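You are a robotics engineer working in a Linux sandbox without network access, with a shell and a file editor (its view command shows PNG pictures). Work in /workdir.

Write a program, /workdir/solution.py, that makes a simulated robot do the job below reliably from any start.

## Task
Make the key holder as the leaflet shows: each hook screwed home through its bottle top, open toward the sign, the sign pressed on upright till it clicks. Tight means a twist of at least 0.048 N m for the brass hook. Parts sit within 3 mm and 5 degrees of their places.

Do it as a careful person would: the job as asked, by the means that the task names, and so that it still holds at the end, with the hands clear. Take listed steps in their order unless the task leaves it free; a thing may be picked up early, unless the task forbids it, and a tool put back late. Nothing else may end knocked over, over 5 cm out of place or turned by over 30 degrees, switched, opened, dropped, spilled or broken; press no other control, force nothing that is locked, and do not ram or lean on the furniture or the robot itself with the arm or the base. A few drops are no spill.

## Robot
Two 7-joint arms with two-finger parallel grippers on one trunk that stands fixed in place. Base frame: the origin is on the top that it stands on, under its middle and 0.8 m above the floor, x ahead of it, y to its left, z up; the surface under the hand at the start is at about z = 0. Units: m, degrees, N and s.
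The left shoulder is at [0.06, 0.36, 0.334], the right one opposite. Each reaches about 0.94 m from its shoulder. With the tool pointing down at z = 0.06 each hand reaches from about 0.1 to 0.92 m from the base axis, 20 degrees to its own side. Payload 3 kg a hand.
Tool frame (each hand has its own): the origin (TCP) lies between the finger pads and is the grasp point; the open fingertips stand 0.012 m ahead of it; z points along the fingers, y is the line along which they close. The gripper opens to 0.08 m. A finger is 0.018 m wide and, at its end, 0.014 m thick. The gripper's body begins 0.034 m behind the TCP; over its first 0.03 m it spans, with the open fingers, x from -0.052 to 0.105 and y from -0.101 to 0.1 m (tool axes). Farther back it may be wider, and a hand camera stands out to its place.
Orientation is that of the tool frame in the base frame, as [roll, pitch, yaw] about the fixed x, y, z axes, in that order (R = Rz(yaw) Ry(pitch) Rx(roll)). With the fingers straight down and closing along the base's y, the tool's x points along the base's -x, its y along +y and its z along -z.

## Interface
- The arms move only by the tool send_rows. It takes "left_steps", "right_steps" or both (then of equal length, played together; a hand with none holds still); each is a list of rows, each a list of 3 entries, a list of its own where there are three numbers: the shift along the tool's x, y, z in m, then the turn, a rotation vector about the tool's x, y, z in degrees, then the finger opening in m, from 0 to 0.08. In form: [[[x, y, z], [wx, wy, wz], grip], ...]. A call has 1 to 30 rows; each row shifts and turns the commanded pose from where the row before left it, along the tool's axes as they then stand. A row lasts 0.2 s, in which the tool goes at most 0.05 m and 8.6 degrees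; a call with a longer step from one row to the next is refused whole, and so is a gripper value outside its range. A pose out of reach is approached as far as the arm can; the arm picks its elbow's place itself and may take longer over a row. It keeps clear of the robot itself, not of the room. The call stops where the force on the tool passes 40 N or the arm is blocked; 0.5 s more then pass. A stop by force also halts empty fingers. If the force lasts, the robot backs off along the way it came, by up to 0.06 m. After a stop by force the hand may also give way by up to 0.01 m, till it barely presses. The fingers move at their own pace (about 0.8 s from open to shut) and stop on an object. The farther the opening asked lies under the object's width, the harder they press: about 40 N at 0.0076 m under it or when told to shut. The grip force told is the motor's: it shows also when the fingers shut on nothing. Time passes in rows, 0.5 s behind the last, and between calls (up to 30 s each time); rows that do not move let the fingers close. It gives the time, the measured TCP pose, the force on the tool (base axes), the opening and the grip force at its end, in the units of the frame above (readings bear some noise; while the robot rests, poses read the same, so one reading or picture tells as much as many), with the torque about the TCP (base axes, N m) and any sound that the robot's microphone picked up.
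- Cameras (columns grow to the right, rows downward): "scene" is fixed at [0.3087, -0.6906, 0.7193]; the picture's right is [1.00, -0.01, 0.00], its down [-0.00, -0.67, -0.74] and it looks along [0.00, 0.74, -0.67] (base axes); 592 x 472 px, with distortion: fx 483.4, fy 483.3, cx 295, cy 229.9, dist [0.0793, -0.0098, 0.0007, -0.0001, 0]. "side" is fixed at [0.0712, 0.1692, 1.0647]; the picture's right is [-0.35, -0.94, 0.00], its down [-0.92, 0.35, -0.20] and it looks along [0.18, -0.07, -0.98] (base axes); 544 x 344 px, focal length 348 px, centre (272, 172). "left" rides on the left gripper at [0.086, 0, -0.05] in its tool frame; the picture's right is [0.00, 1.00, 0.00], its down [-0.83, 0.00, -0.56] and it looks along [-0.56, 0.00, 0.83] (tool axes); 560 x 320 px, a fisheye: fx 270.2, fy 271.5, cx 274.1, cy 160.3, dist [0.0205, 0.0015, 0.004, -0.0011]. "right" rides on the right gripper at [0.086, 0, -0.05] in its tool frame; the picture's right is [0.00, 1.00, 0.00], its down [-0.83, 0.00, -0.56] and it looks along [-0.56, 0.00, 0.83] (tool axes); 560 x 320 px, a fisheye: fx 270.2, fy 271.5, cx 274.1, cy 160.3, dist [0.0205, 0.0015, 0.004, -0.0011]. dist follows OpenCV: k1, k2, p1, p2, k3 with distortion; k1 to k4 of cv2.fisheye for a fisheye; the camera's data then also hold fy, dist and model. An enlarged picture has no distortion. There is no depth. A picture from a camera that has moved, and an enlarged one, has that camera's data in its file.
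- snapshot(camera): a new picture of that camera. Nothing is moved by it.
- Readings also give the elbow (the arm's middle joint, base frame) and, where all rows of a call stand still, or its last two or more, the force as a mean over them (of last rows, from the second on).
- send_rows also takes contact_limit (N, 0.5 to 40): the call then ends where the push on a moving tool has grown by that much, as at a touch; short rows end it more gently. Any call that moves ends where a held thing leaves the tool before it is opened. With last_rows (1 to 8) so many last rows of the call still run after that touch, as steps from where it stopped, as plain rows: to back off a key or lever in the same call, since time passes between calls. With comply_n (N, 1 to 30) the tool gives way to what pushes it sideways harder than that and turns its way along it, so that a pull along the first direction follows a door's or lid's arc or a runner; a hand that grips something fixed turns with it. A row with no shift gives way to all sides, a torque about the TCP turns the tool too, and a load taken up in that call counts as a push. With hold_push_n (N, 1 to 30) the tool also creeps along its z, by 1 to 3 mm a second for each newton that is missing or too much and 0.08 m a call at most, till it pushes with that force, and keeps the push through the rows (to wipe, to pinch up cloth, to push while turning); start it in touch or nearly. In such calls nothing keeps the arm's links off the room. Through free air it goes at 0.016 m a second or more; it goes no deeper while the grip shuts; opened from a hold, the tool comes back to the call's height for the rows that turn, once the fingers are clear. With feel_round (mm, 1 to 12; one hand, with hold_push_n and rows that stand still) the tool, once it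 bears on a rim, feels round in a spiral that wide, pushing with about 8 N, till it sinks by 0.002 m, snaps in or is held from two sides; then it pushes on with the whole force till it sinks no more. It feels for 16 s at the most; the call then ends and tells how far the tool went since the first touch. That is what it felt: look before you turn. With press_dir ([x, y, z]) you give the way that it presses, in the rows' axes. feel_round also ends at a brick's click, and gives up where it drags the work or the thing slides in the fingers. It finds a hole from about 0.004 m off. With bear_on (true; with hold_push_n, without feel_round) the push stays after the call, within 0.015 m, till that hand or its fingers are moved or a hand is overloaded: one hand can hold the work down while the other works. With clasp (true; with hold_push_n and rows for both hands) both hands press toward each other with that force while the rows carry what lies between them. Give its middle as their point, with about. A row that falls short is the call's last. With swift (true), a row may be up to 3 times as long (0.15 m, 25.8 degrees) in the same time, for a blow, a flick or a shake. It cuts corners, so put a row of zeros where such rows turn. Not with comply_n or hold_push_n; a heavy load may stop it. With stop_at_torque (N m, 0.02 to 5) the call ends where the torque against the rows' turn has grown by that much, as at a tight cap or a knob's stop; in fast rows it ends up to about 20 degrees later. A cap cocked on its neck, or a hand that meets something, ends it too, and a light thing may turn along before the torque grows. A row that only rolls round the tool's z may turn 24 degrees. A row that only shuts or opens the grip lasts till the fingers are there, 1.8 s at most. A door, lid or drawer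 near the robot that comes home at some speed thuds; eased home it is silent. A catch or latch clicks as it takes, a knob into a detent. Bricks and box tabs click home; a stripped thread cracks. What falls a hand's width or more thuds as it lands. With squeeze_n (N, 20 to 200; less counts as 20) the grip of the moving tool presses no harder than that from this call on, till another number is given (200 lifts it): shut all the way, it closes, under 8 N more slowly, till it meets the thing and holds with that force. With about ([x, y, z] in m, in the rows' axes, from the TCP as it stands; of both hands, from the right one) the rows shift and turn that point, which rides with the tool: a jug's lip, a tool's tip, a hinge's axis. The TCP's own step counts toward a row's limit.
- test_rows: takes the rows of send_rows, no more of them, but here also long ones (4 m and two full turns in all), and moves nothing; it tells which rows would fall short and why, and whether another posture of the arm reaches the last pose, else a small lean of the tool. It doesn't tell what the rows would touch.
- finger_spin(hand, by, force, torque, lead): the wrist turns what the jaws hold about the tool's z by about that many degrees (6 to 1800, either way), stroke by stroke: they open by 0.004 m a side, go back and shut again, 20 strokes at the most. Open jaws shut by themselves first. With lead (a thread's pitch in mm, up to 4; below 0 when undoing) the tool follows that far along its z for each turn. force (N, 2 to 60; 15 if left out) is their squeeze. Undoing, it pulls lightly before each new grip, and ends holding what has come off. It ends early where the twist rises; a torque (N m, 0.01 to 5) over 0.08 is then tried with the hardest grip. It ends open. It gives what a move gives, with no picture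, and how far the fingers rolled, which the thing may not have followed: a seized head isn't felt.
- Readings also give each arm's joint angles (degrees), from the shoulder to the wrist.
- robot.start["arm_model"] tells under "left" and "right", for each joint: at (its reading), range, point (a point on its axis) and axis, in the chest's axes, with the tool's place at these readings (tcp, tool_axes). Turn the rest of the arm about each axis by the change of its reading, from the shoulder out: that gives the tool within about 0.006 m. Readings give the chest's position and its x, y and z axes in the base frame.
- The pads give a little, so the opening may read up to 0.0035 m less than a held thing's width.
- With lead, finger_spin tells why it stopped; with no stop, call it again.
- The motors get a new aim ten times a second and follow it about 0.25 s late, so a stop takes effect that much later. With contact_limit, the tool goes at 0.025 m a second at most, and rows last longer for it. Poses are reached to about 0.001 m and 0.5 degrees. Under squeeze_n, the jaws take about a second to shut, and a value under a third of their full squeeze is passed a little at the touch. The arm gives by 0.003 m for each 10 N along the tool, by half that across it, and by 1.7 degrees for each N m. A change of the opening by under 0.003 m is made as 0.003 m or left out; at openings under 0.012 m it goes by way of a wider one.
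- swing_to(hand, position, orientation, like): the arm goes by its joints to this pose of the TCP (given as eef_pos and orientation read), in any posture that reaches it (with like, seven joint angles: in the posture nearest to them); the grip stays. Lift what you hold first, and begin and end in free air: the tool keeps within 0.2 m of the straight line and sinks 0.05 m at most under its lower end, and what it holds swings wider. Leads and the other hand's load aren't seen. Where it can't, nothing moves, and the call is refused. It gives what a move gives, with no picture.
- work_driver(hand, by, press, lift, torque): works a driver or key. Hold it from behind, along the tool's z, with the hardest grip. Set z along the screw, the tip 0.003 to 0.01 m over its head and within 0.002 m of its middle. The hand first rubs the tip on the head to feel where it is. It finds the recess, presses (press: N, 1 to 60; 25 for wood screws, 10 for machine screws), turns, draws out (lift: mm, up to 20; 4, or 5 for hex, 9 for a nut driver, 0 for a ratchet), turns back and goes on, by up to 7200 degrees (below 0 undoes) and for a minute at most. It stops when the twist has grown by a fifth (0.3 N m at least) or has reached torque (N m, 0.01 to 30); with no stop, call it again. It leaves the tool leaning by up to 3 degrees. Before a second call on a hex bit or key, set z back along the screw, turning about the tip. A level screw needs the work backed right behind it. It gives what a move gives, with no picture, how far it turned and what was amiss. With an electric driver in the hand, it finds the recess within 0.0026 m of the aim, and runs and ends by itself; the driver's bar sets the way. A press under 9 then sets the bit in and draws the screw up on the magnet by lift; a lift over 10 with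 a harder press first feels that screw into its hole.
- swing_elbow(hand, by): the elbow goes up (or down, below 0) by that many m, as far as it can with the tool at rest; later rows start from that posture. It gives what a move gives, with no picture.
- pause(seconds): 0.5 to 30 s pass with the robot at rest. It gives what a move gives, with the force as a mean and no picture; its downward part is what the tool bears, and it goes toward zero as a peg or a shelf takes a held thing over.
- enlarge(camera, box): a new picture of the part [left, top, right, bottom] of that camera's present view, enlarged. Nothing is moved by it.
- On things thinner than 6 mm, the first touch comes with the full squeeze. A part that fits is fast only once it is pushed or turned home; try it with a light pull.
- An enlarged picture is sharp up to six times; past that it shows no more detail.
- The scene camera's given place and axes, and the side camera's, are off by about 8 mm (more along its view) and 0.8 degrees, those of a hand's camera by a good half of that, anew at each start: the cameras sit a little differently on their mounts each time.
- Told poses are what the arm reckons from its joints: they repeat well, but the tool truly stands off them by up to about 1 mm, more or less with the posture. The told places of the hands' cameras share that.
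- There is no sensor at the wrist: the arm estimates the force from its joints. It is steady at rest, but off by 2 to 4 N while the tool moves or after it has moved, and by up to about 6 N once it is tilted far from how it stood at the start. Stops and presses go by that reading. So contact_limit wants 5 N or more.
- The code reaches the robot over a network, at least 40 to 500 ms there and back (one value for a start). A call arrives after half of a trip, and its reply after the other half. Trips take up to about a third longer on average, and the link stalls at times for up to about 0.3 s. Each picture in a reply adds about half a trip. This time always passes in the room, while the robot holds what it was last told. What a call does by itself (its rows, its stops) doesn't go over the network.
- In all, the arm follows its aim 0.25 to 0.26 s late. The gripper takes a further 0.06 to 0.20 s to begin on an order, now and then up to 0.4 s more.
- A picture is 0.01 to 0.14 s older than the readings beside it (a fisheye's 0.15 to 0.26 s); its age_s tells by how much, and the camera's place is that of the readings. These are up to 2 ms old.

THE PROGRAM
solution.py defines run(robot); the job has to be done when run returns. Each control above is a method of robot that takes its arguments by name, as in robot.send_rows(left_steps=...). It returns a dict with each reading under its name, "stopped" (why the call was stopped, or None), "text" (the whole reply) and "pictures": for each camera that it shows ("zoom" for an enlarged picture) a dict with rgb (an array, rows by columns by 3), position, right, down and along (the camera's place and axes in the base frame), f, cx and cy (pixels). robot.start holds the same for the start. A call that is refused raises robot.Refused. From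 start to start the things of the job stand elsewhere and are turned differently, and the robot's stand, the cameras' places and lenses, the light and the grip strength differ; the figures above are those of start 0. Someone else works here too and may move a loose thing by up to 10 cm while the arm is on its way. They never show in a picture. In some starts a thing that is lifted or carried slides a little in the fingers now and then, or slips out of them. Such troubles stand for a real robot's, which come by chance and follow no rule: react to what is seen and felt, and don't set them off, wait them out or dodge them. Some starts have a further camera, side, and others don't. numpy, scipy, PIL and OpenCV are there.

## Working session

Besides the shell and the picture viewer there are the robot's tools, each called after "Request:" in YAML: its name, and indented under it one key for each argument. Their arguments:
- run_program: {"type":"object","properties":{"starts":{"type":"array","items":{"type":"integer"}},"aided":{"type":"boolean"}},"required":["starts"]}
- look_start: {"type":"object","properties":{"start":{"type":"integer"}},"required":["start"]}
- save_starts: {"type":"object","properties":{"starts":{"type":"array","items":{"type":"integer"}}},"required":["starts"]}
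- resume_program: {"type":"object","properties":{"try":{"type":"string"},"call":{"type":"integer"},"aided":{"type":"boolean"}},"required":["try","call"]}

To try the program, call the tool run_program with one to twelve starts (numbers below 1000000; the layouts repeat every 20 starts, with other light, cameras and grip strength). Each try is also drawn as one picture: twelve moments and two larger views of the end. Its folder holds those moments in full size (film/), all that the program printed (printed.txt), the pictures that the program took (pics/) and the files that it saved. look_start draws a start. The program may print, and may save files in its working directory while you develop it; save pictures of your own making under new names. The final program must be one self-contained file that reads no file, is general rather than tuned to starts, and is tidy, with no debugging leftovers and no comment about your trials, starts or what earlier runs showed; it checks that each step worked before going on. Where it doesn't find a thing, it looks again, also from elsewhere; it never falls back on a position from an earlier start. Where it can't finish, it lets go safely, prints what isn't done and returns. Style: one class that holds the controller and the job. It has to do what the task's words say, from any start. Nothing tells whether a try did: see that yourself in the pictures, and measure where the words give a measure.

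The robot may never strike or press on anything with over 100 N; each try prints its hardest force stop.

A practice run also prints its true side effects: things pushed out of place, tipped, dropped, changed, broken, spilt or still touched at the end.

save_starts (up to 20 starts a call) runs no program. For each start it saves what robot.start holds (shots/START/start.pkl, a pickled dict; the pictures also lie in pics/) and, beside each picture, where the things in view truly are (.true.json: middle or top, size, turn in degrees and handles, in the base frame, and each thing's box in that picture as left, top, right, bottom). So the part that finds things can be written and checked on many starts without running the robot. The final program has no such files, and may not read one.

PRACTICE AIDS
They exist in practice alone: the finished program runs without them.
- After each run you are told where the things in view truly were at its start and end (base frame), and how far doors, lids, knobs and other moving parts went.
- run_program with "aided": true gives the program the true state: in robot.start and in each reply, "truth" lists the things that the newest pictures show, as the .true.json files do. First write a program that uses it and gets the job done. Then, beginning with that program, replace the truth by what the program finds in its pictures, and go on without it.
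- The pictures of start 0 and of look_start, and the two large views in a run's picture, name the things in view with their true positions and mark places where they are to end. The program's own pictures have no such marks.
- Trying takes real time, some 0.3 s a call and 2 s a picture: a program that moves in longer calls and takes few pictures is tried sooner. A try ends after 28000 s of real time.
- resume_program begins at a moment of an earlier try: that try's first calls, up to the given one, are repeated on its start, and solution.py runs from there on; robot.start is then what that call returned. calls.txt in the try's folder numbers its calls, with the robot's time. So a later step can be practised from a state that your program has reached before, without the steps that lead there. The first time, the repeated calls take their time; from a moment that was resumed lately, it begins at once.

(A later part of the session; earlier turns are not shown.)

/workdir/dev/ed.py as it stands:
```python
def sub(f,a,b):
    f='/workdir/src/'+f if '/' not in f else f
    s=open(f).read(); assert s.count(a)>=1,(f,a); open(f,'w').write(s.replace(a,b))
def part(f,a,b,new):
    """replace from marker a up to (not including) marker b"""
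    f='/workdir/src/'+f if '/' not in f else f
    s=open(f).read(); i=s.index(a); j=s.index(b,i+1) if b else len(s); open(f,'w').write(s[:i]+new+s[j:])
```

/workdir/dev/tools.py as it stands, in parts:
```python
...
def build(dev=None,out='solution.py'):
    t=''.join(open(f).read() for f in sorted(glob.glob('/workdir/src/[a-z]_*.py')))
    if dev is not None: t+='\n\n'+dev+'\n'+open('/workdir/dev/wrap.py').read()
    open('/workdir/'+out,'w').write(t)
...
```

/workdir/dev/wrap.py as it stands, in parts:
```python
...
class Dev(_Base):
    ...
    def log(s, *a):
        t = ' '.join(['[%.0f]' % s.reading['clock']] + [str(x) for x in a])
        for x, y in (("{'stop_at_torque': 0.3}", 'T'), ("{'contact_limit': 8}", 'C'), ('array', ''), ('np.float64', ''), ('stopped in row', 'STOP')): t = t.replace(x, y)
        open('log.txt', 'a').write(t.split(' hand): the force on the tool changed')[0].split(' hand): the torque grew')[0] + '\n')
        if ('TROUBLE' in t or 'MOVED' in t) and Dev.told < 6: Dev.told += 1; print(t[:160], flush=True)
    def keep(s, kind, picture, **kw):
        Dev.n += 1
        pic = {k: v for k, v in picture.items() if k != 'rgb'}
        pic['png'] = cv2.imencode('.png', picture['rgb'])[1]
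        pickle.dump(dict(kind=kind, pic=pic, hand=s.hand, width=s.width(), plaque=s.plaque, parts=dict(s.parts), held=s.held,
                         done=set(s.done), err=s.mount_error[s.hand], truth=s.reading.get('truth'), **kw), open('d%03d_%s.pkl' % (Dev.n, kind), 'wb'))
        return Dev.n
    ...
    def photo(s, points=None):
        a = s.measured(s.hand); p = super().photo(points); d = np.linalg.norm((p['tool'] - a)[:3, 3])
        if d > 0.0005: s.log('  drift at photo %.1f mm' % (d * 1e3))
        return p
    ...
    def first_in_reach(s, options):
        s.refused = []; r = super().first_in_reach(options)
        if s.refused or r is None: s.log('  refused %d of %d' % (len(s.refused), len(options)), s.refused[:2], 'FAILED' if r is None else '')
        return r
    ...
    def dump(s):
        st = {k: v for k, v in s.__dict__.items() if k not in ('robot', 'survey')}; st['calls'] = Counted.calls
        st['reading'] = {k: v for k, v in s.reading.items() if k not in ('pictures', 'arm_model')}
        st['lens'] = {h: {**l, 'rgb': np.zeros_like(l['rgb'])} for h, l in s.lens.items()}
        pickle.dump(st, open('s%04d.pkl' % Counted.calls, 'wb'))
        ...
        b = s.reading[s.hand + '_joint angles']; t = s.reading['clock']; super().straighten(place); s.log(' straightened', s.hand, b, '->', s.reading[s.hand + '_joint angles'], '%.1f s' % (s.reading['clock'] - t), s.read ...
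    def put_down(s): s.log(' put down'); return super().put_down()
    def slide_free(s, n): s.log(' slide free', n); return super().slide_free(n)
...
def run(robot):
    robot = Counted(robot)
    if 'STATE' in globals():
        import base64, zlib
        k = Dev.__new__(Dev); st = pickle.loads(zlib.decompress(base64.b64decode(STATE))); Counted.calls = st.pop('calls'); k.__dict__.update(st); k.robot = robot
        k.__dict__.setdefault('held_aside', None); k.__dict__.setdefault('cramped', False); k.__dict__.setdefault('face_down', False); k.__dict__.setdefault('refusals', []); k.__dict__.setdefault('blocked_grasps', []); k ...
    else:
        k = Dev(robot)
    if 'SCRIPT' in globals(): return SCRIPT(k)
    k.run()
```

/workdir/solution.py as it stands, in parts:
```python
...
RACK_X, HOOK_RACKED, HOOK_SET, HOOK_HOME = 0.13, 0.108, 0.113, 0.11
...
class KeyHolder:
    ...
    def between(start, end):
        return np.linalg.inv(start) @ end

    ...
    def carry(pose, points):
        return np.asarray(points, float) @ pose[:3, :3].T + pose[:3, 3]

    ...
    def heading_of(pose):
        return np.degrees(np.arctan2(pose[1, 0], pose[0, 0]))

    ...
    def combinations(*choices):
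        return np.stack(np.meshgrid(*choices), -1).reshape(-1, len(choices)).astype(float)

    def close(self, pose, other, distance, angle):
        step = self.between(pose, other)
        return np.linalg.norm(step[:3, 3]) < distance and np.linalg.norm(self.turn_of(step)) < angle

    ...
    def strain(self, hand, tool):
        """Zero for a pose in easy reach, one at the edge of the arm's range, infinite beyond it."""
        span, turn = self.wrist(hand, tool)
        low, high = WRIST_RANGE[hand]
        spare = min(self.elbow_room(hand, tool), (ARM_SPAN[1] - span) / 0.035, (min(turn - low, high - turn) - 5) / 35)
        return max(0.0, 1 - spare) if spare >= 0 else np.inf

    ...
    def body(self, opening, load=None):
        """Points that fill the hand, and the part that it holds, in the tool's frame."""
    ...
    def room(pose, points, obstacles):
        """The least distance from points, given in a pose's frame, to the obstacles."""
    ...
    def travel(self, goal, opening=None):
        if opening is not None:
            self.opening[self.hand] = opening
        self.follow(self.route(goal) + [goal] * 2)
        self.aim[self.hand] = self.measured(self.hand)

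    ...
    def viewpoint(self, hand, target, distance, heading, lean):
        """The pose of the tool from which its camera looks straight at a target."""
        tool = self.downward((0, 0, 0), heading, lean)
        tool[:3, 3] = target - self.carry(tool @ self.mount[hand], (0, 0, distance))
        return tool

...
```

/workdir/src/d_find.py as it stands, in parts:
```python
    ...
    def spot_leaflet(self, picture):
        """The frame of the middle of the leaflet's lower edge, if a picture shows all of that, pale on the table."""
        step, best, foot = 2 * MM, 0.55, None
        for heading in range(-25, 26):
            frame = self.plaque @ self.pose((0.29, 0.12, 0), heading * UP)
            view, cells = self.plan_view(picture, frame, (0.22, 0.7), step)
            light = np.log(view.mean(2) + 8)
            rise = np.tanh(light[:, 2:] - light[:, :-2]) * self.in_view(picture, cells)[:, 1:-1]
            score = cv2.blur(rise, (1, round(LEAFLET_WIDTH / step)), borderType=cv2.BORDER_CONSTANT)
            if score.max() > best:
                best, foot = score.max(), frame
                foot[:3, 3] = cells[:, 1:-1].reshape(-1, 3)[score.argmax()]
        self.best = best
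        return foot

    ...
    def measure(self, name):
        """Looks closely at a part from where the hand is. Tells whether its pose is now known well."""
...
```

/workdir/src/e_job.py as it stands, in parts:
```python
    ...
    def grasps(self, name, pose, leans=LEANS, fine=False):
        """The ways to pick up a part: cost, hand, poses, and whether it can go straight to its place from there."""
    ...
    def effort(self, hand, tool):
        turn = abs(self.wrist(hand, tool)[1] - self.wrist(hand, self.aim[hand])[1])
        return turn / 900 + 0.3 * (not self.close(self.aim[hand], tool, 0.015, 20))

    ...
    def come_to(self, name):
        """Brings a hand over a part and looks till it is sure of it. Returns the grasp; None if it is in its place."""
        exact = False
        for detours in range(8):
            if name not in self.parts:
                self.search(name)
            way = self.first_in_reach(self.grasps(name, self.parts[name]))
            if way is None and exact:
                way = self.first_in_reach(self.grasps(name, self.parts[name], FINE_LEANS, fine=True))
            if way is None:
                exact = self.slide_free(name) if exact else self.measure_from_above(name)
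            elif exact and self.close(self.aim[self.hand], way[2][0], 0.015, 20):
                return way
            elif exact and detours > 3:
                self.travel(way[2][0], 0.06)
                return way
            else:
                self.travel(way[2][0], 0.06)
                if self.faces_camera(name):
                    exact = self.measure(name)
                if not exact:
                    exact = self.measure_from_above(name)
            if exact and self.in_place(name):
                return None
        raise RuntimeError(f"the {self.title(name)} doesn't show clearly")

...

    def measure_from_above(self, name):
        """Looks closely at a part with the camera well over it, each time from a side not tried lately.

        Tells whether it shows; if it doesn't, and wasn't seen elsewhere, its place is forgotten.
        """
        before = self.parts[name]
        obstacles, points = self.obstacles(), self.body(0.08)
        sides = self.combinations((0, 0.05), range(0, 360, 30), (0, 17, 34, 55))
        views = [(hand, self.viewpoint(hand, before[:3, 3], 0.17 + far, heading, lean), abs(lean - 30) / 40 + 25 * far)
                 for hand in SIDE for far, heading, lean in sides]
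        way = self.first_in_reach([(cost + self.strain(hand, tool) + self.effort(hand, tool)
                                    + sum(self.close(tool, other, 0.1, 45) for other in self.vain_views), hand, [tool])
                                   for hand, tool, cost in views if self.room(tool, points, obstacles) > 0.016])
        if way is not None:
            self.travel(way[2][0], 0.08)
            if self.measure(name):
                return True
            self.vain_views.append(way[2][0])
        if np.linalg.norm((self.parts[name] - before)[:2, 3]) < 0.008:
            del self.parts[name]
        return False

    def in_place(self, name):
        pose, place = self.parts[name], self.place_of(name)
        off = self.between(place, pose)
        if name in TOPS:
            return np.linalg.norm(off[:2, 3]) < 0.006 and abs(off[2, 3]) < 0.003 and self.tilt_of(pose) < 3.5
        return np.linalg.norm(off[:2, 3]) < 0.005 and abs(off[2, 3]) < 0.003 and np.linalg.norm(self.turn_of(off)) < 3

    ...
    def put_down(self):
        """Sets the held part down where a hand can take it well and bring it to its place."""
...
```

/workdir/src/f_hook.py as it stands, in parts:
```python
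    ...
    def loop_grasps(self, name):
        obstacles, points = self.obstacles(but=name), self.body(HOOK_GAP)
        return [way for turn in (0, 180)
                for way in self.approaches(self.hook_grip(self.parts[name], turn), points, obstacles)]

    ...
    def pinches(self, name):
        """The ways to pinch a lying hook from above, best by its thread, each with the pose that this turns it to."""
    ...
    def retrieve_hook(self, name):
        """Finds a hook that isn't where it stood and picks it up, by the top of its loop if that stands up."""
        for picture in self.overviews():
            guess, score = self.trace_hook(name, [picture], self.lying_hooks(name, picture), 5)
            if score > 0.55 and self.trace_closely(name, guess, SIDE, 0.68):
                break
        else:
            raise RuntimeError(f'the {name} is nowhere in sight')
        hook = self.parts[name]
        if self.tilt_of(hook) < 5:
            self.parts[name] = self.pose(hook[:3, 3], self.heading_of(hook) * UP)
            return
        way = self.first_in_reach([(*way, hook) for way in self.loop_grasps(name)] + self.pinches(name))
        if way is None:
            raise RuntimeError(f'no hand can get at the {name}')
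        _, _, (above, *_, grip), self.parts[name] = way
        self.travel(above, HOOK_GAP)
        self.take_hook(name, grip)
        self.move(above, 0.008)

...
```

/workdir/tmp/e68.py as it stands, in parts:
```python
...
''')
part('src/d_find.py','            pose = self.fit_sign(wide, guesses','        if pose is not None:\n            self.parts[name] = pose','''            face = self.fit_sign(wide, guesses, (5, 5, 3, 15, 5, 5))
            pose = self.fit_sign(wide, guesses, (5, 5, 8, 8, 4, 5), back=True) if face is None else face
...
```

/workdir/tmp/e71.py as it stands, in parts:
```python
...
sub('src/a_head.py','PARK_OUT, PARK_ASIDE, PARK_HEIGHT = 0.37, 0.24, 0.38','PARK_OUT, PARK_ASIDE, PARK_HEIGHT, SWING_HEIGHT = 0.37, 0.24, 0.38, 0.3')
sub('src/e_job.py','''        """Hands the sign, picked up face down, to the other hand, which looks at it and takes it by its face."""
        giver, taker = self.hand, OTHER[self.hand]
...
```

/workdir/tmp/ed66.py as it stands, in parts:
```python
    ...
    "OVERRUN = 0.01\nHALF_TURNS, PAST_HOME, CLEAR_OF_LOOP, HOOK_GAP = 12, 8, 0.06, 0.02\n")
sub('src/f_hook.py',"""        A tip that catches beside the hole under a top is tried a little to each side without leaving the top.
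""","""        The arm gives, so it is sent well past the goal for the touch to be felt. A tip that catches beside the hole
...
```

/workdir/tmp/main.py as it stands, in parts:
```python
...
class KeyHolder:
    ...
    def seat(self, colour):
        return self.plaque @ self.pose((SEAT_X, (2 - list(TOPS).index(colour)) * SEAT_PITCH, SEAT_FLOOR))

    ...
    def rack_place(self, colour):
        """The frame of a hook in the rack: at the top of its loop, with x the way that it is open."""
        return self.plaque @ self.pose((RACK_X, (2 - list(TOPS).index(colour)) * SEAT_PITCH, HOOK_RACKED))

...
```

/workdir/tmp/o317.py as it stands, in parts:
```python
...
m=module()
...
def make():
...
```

View /workdir/tmp/a.png

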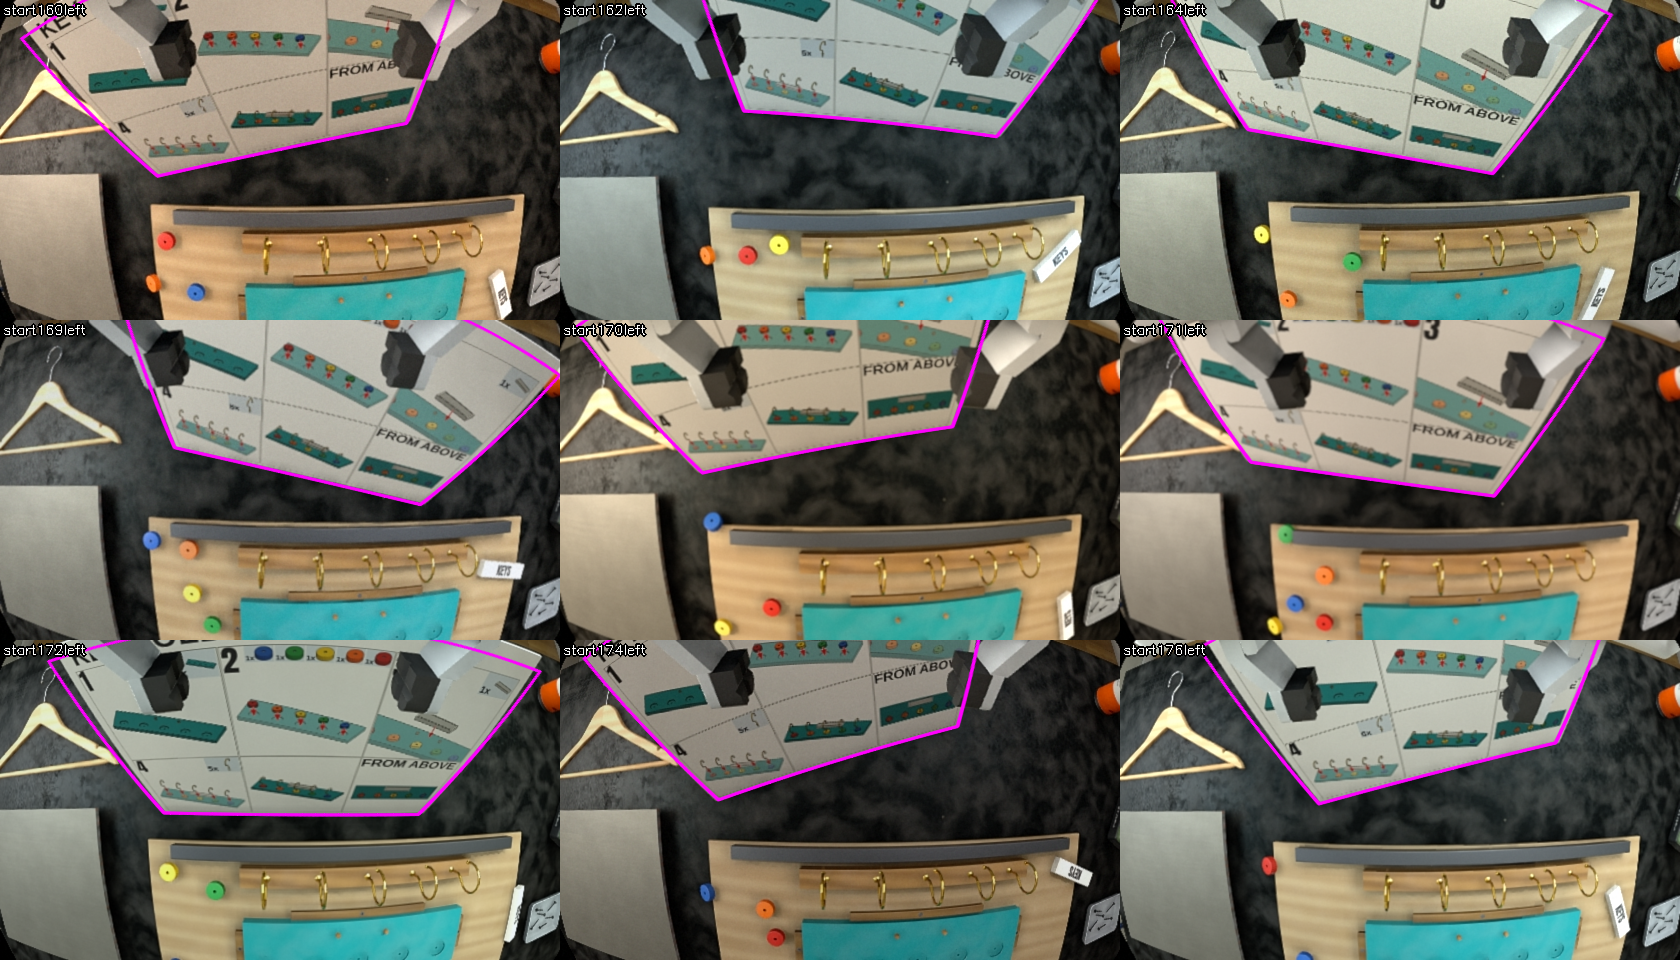

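```bash
cd /workdir && python3 - <<'E'
import sys; sys.path.insert(0,'dev')
from ed import *
sub('d_find.py','        self.best = best\n','')
part('e_job.py','    def measure_from_above(self, name):','    def in_place(self, name):','''    def go_to_view(self, views):
        """Takes a hand to the best of some (hand, pose, cost), shunning what was in vain. Tells whether one got there."""
        obstacles, points = self.obstacles(), self.body(0.08)
        way = self.first_in_reach([(cost + self.strain(hand, tool) + self.effort(hand, tool)
                                    + sum(self.close(tool, other, 0.1, 45) for other in self.vain_views), hand, [tool])
                                   for hand, tool, cost in views if self.room(tool, points, obstacles) > 0.016])
        if way is not None:
            self.travel(way[2][0], 0.08)
        return way is not None

    def measure_from_above(self, name):
        """Looks closely at a part with the camera well over it, each time from a side not tried lately.

        Tells whether it shows; if it doesn't, and wasn't seen elsewhere, its place is forgotten.
        """
        before = self.parts[name]
        sides = self.combinations((0, 0.05), range(0, 360, 30), (0, 17, 34, 55))
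        views = [(hand, self.viewpoint(hand, before[:3, 3], 0.17 + far, heading, lean), abs(lean - 30) / 40 + 25 * far)
                 for hand in SIDE for far, heading, lean in sides]
        if self.go_to_view(views):
            if self.measure(name):
                return True
            self.vain_views.append(self.aim[self.hand])
        if np.linalg.norm((self.parts[name] - before)[:2, 3]) < 0.008:
            del self.parts[name]
        return False

    def gains_room(self, name):
        """For a part that lies beyond the rack, measures the leaflet. Tells whether the room before it is new."""
        if self.leaflet is not None or self.between(self.plaque, self.parts[name])[0, 3] < RACK_X:
            return False
        if self.go_to_view([(hand, self.viewpoint(hand, self.carry(self.plaque, (0.25, y, 0)), 0.42, 180, 34), cost)
                            for hand in SIDE for y, cost in ((0.12, 0.0), (0.0, 0.5), (0.24, 0.5))]):
            self.leaflet = self.spot_leaflet(self.photo())
            if self.leaflet is None:
                self.vain_views.append(self.aim[self.hand])
        return self.leaflet is not None

''')
sub('e_job.py','''            way = self.first_in_reach(self.grasps(name, self.parts[name]))
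            if way is None and exact:
''','''            way = self.first_in_reach(self.grasps(name, self.parts[name]))
            if way is None and self.gains_room(name):
                continue
            if way is None and exact:
''')
sub('f_hook.py','''        way = self.first_in_reach([(*way, hook) for way in self.loop_grasps(name)] + self.pinches(name))
        if way is None:
''','''        way = self.first_in_reach([(*way, hook) for way in self.loop_grasps(name)] + self.pinches(name))
        if way is None and self.gains_room(name):
            return
        if way is None:
''')
sub('dev/wrap.py',"k.__dict__.setdefault('held_aside', None);","k.__dict__.setdefault('leaflet', None); k.__dict__.setdefault('held_aside', None);")
sub('dev/wrap.py',"    def put_down(s):","    def spot_leaflet(s, p):\n        r = super().spot_leaflet(p); s.keep('leaf', p); s.log(' leaflet', s.hand, None if r is None else (np.round(r[:3, 3] * 1e3), round(s.heading_of(r), 1))); return r\n    def put_down(s):")
E
python3 dev/tools.py; awk 'length>120{print FILENAME": "FNR}' solution.py; grep -n -B3 -A22 "^def run(robot)" runs/068_start317/solution.py | cut -c1-200 | head -60; ls tmp/*.py tmp/*.sh | tr '\n' ' '
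```

```text
solution.py: 1284
1919-        print('Not done: ' + '; '.join(undone) + '.' if undone else 'The key holder is made.')
1920-
1921-
1922:def run(robot):
1923-    KeyHolder(robot).run()
1924-
1925-
1926-STATE='eJzt2XuclXWdB/ABBkEkjdbbGvXCspaU6wyCeNlnEG2UAXJpva4sDjMHzug4Z5gLiCahrxTRU1oerch1Y31l2rqummUqL4+pa5ZdVLykbquYWmFrailWkvucyzPC7/Cgsr5eu3+833/MOed7fs/3+fx+z++ZM3BW1l82fd+6srMLY/PDejKt7R1diwvl
1927-VERBOSE=0; HOOKS=[]
1928-def SCRIPT(k):
1929-    k.aim={h:k.measured(h) for h in SIDE}; k.run()
1930-# ---------------- dev wrapper (not part of the final file) ----------------
1931-import pickle, time, traceback
1932-_Base = KeyHolder
1933-np.set_printoptions(suppress=True)
1934-class Dev(_Base):
1935-    n = 0; refused = []
1936-    truth = {}; told = 0
1937-    def log(s, *a):
1938-        t = ' '.join(['[%.0f]' % s.reading['clock']] + [str(x) for x in a])
1939-        for x, y in (("{'stop_at_torque': 0.3}", 'T'), ("{'contact_limit': 8}", 'C'), ('array', ''), ('np.float64', ''), ('stopped in row', 'STOP')): t = t.replace(x, y)
1940-        open('log.txt', 'a').write(t.split(' hand): the force on the tool changed')[0].split(' hand): the torque grew')[0] + '\n')
1941-        if ('TROUBLE' in t or 'MOVED' in t) and Dev.told < 6: Dev.told += 1; print(t[:160], flush=True)
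1942-    def keep(s, kind, picture, **kw):
1943-        Dev.n += 1
1944-        pic = {k: v for k, v in picture.items() if k != 'rgb'}
--
2073-            return getattr(s.r, n)(**k)
2074-        return f
2075-
2076:def run(robot):
2077-    robot = Counted(robot)
2078-    if 'STATE' in globals():
2079-        import base64, zlib
2080-        k = Dev.__new__(Dev); st = pickle.loads(zlib.decompress(base64.b64decode(STATE))); Counted.calls = st.pop('calls'); k.__dict__.update(st); k.robot = robot
2081-        k.__dict__.setdefault('held_aside', None); k.__dict__.setdefault('cramped', False); k.__dict__.setdefault('face_down', False); k.__dict__.setdefault('refusals', []); k.__dict__.setdefault
2082-    else:
2083-        k = Dev(robot)
2084-    if 'SCRIPT' in globals(): return SCRIPT(k)
2085-    k.run()
tmp/col.py tmp/e1.py tmp/e2.py tmp/e3.py tmp/e4.py tmp/e5.py tmp/e67.py tmp/e68.py tmp/e69.py tmp/e70.py tmp/e71.py tmp/ed66.py tmp/m.sh tmp/main.py tmp/meas.py tmp/mk.py tmp/mont.py tmp/o317.py tmp/reg67.py tmp/s1.py tmp/s_168.py tmp/s_aim.py tmp/s_drop.py tmp/s_rec.py tmp/s_rec2.py tmp/s_slip.py tmp/s_sw.py tmp/script_leaf.py tmp/solution_024_dev.py tmp/solution_033_clean.py tmp/solution_039_clean.py tmp/solution_047_clean.py tmp/solution_051_clean.py tmp/solution_054_clean.py tmp/solution_057_clean.py tmp/solution_063_clean.py tmp/solution_064_clean.py tmp/solution_066_clean.py tmp/solution_074_clean.py tmp/st317.py tmp/t1.py tmp/t10.py tmp/t11.py tmp/t12.py tmp/t13.py tmp/t14.py tmp/t15.py tmp/t16.py tmp/t17.py tmp/t18.py tmp/t19.py tmp/t2.py tmp/t20.py tmp/t21.py tmp/t3.py tmp/t30.py tmp/t31.py tmp/t32.py tmp/t33.py tmp/t4.py tmp/t40.py tmp/t41.py tmp/t5.py tmp/t6.py tmp/t60.py tmp/t7.py tmp/t8.py tmp/t9.py tmp/tab.py tmp/txt.py 
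```

Request:
save_starts:
  starts: [330]

```text
shots/330: start.pkl, pics/000_scene.true.json, pics/000_right.true.json, pics/000_left.true.json, pics/000_side.true.json
```

```bash
cd /workdir && cat tmp/st317.py; python3 - <<'E'
import sys; sys.path.insert(0,'dev')
from ed import *
sub('e_job.py','"""Takes a hand to the best of some (hand, pose, cost), shunning what was in vain. Tells whether one got there."""','"""Takes a hand to the best of some (hand, pose, cost), shunning those tried in vain. Tells if one went."""')
E
```

```text
import sys; sys.path.insert(0,'tmp')
from o317 import *
k=make(); k.hand=None; k.parts.pop('sign',None); k.opening={'left':0.038,'right':0.038}
st={a:v for a,v in k.__dict__.items() if a not in ('robot','survey')}; st['calls']=204
st['reading']={a:v for a,v in k.reading.items() if a not in ('pictures','arm_model')}
st['lens']={h:{**l,'rgb':np.zeros_like(l['rgb'])} for h,l in k.lens.items()}
pickle.dump(st,open('runs/066_start317/s0204.pkl','wb'))
```

```bash
cd /workdir && cat tmp/o317.py | cut -c1-260
```

```text
import sys; sys.path.insert(0,'dev')
from tools import *
m=module()
D='runs/066_start317/pics/'
def pic(k,n):
    p=json.load(open(D+n+'.json')); p['rgb']=cv2.imread(D+n+'.png')[:,:,::-1].copy(); h=n.split('_')[1]; k.hand=h
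    t=k.told_camera(p); return {**p,'eye':t@k.mount_error[h],'tool':t@np.linalg.inv(k.mount[h])}
def make():
    k=m.KeyHolder(Fake(317)); k.travel=lambda *a:None
    for h,ns in (('left',['010','013','015','018','020']),('right',['026','029','031','034','036'])):
        o=pic(k,ns[0]+'_'+h); it=iter(ns[1:])
        if k.plaque is None: k.plaque=k.spot_plaque(o)
        k.photo=lambda: pic(k,next(it)+'_'+h); k.calibrate(o)
    del k.photo, k.travel
    k.parts={c+' hook':k.rack_place(c) for c in m.TOPS}; k.parts.update({c:k.seat(c) for c in m.TOPS}); k.done=set(m.TOPS)
    return k
if __name__=='__main__':
    k=make(); print(k.plaque[:3,3]); np.set_printoptions(suppress=True,precision=4)
    import time
    ims=[];lab=[]
    for f in sorted(glob.glob(D+'*.png')):
        n=f.split('/')[-1][:-4]
        if not 240<int(n[:3])<420: continue
        p=pic(k,n)
        if p['eye'][2,3]>0.38:
            k.parts.pop('sign',None); r=k.notice(p,['sign']); s=k.parts.get('sign')
            print(n,'wide',None if s is None else (s[:3,3],round(k.heading_of(s))))
            if n=='243_left': g=s
        else:
            level = k.pose(g[:3, 3] * (1, 1, 0), k.heading_of(g) * m.UP)
            gs=[g] + [level @ k.pose(h * m.UP, (*t, 0)) for h, *t in m.SIGN_LIES]
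            t0=time.time(); a=k.fit_sign(p,gs,(5,5,3,15,5,5)); t1=time.time(); r=k.fit_sign(p,gs,(5,5,8,8,4,5),back=True)
            print(n,'close',a is not None,None if r is None else (k.carry(r,(0,0,.007)),round(k.heading_of(r),1),round(k.tilt_of(r),1)),'%.1f %.1f s'%(t1-t0,time.time()-t1))
            im=p['rgb'][:,:,::-1].copy()
            if r is not None: im=draw(k,p,r,np.vstack([k.hull(p,r,k.filled(m.SIGN,1)),*map(k.closed,k.peg_holes())]))
            ims.append(im); lab.append(n)
    mont(ims[:24],4,420,labels=lab)
```

```bash
cd /workdir && sed -e 's/066_start317/074_start330/; s/Fake(317)/Fake(330)/; s/\x27026\x27,\x27029\x27,\x27031\x27,\x27034\x27,\x27036\x27/\x27024\x27,\x27027\x27,\x27029\x27,\x27032\x27,\x27034\x27/' -e '/^if __name__/,$d' -e '/k.parts={c+/d' tmp/o317.py > tmp/o330.py && cat >> tmp/o330.py <<'E'
k=make(); k.hand=None; print({n:np.round(p[:3,3],3) for n,p in k.parts.items()})
k.parts.update({c+' hook':k.rack_place(c) for c in m.TOPS}); k.done=set(m.TOPS)-{'blue'}; k.parts.update({c:k.seat(c) for c in k.done})
k.opening={'left':0.08,'right':0.038}
st={a:v for a,v in k.__dict__.items() if a not in ('robot','survey')}; st['calls']=221
st['reading']={a:v for a,v in k.reading.items() if a not in ('pictures','arm_model')}
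st['lens']={h:{**l,'rgb':np.zeros_like(l['rgb'])} for h,l in k.lens.items()}
pickle.dump(st,open('runs/074_start330/s0221.pkl','wb'))
E
python3 tmp/o330.py && python3 dev/tools.py "VERBOSE=0; HOOKS=[]
def SCRIPT(k):
    k.aim={h:k.measured(h) for h in SIDE}; k.run()" 074_start330 221
```

```text
{'red': array([0.341, 0.252, 0.008]), 'orange': array([0.179, 0.267, 0.005]), 'yellow': array([0.291, 0.347, 0.008]), 'green': array([0.207, 0.324, 0.008]), 'sign': array([ 0.257, -0.331,  0.008]), 'blue': array([0.479, 0.343, 0.007])}
```

Request:
resume_program:
  try: "074_start330"
  call: 221
  aided: true

```text
start 330: the program ran to its end; ended at 571 s after 66 calls; force stops 0; side effects: none; picture: runs/077_start330/film.png
truly, at the start (base frame, m): drilled red top middle [0.341, 0.252, 0.015], turned -13.0 degrees; drilled orange top middle [0.178, 0.269, 0.012], turned -21.0 degrees; drilled yellow top middle [0.291, 0.347, 0.015], turned 123.0 degrees; drilled green top middle [0.207, 0.326, 0.015], turned 36.0 degrees; drilled blue top middle [0.48, 0.345, 0.013], turned -145.0 degrees; brass hook middle [0.425, 0.16, 0.061], turned -90.0 degrees; brass hook middle [0.425, 0.085, 0.061], turned -90.0 degrees; brass hook middle [0.425, 0.01, 0.061], turned -90.0 degrees; brass hook middle [0.425, -0.065, 0.061], turned -90.0 degrees; brass hook middle [0.425, -0.14, 0.061], turned -90.0 degrees; white sign middle [0.257, -0.33, 0.016], turned 22.0 degrees; key holder leaflet middle [0.691, 0.184, 0.133], turned -80.0 degrees; silver top board middle [0.36, 0.645, 0.024], turned -89.0 degrees; key holder board middle [0.33, 0.01, 0.017], turned -90.0 degrees; wooden hanger middle [0.668, 0.649, 0.006], turned -88.0 degrees; teal plaque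 middle [0.295, 0.01, 0.022], turned -90.0 degrees
truly, at the end (base frame, m): drilled red top middle [0.273, 0.16, 0.029], turned -14.0 degrees; drilled orange top middle [0.273, 0.085, 0.029], turned 89.0 degrees; drilled yellow top middle [0.274, 0.01, 0.029], turned 107.0 degrees; drilled green top middle [0.274, -0.065, 0.029], turned 7.0 degrees; drilled blue top middle [0.272, -0.139, 0.029], turned 176.0 degrees; brass hook middle [0.425, 0.16, 0.061], turned -90.0 degrees; brass hook middle [0.425, 0.085, 0.061], turned -90.0 degrees; brass hook middle [0.425, 0.01, 0.061], turned -90.0 degrees; brass hook middle [0.425, -0.065, 0.061], turned -90.0 degrees; brass hook middle [0.425, -0.14, 0.061], turned -90.0 degrees; white sign middle [0.327, 0.01, 0.034], turned -90.0 degrees; bit holder middle [0.57, -0.551, 0.189], turned to 0.0 degrees (shut 0.0, open 360.0); direction switch middle [0.483, -0.509, 0.16], slid to 0.0 (shut 0.0, open 0.008); cordless screwdriver middle [0.488, -0.507, 0.13], turned -28.0 degrees; screwdriver trigger middle [0.498, -0.512, 0.14], slid to -0.0 (shut 0.0, open 0.008); silver top board middle [0.36, 0.645, 0.024], turned -89.0 degrees
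truly, parts that move: bit holder turns from 0 (shut) to 360 (open) degrees: 0 at the start, 0 to 0 on the way, 0 at the end; direction switch slides from 0 (shut) to 8 (open) mm: 0 at the start, 0 to 0 on the way, 0 at the end; screwdriver trigger slides from 0 (shut) to 8 (open) mm: -0 at the start, -0 to -0 on the way, -0 at the end
The key holder is made.
```

```bash
cd /workdir && cut -c1-200 runs/077_start330/log.txt | head -40
```

```text
[480] == <lambda> call 221
[480] == -> True
[480] == seat_top blue call 221
[490]   noticed blue [530.2 309.2   5.7] tilt 0.0 err [-0.8  2.2 -0.3] ttilt 0
[490]  #2 top blue  NONE truth [0.531, 0.307, 0.006] share -1.00 
[490]   refused 0 of 0 [] FAILED
[496]  leaflet left (([595., 171.,  -0.]), (9.8))
[501]  #5 top blue  [531.4 307.7   4.8] tilt 0.1 err [ 0.4  0.7 -1.2] ttilt 0 share 1.00 
[508]     l 7 C at [531.  308.4  15.1] off [-0.4  0.7 -1. ] F [-0.5, -0.3, -1.6] w 0.0381 Tz 0.03 hd -165.1 
[511]  picked blue left tilt 0 lean 0 heading -165 w 0.0292
[515]  #6 top blue held [ 274.5 -139.3   66.9] tilt 0.5 err [ 0.5 -0.3 -1.1] ttilt 0 share 0.98 slid [-0.   1.5 -0.2]
[515]   seat [0.1 0.3 0. ] share 0.96
[520]     l 9 C at [ 272.4 -140.3   39.1] off [ 0.2 -0.6  0.8] F [-1.4, -0.2, 1.5] w 0.0292 Tz -0.1 hd 135.2 
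[523]  #9 top blue  [ 271.8 -139.1   27.5] tilt 0.2 err [-0.2 -0.1 -1.5] ttilt 0 share 1.00 
[523] == -> True
[523] == mount_sign sign call 252
[528]  #11 sign   [ 256.7 -329.6   14.1] tilt 0.4 yaw 21.7 err [-0.3  0.4 -1.9] ttilt 0 tyaw 22.0 share 0.95
[534]     l 7 C at [ 291.6 -315.7   24.8] off [ 0. -0.  0.] F [0.0, -1.5, 0.1] w 0.0392 Tz -0.17 hd -158.4 
[535]    shut w 0.0292
[536]  picked sign left tilt 0 lean 0 heading -158 w 0.0292
[540]  #12 sign  held [269.5  10.6  82.7] tilt 0.7 yaw -89.8 err [-0.5 -0.4 -1.3] ttilt 1 tyaw -90.0 share 0.95
[540]  #13 pegs (([-0.5, -0.1, -0.8]), (-90.06))
[548]     l 12 C at [326.5 -28.4  44.3] off [-0.1 -0.6  1.7] F [-1.0, 0.6, 1.3] w 0.0292 Tz -0.03 hd 89.9 STOP 12 (left
[550]  #15 sign   [326.4  10.1  33.8] tilt 0.1 yaw -90.5 err [-0.6  0.1 -1.2] ttilt 0 tyaw -91.0 share 0.97
[555]    shut w 0.0
[559]     l 7 C at [327.7   9.9  54.4] off [ 0.5 -0.   4.7] F [-1.4, 1.3, 3.3] w 0.0 Tz -0.12 hd 179.9 STOP 7 (left
[560]     l 2 {'contact_limit': 40} at [327.7   9.8  54.4] off [ 0.  -0.1  1. ] F [-0.5, 1.0, 2.8] w 0.0 Tz -0.12 hd 179.9 
[561]     l 2 {'contact_limit': 40} at [327.7   9.8  54.4] off [ 0.  -0.1  2. ] F [-1.1, 1.9, 5.9] w 0.0 Tz -0.13 hd 179.9 
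[562]     l 2 {'contact_limit': 40} at [327.7   9.8  54.3] off [ 0.  -0.1  2.9] F [-1.7, 2.6, 9.2] w 0.0 Tz -0.14 hd 179.9 
[563]     l 2 {'contact_limit': 40} at [327.7   9.7  54.2] off [ 0.  -0.2  3.8] F [-2.4, 3.4, 12.2] w 0.0 Tz -0.12 hd 179.9 
[564]     l 2 {'contact_limit': 40} at [327.6   9.9  53. ] off [-0.1  0.   3.6] F [-4.0, 3.5, 13.2] w 0.0 Tz -0.05 hd 179.9 heard: snap
[566] == -> True
[566] == fix_hook red hook call 285
[571] == -> True
[571] == fix_hook orange hook call 287
[571] == -> True
[571] == fix_hook yellow hook call 287
[571] == -> True
[571] == fix_hook green hook call 287
[571] == -> True
```

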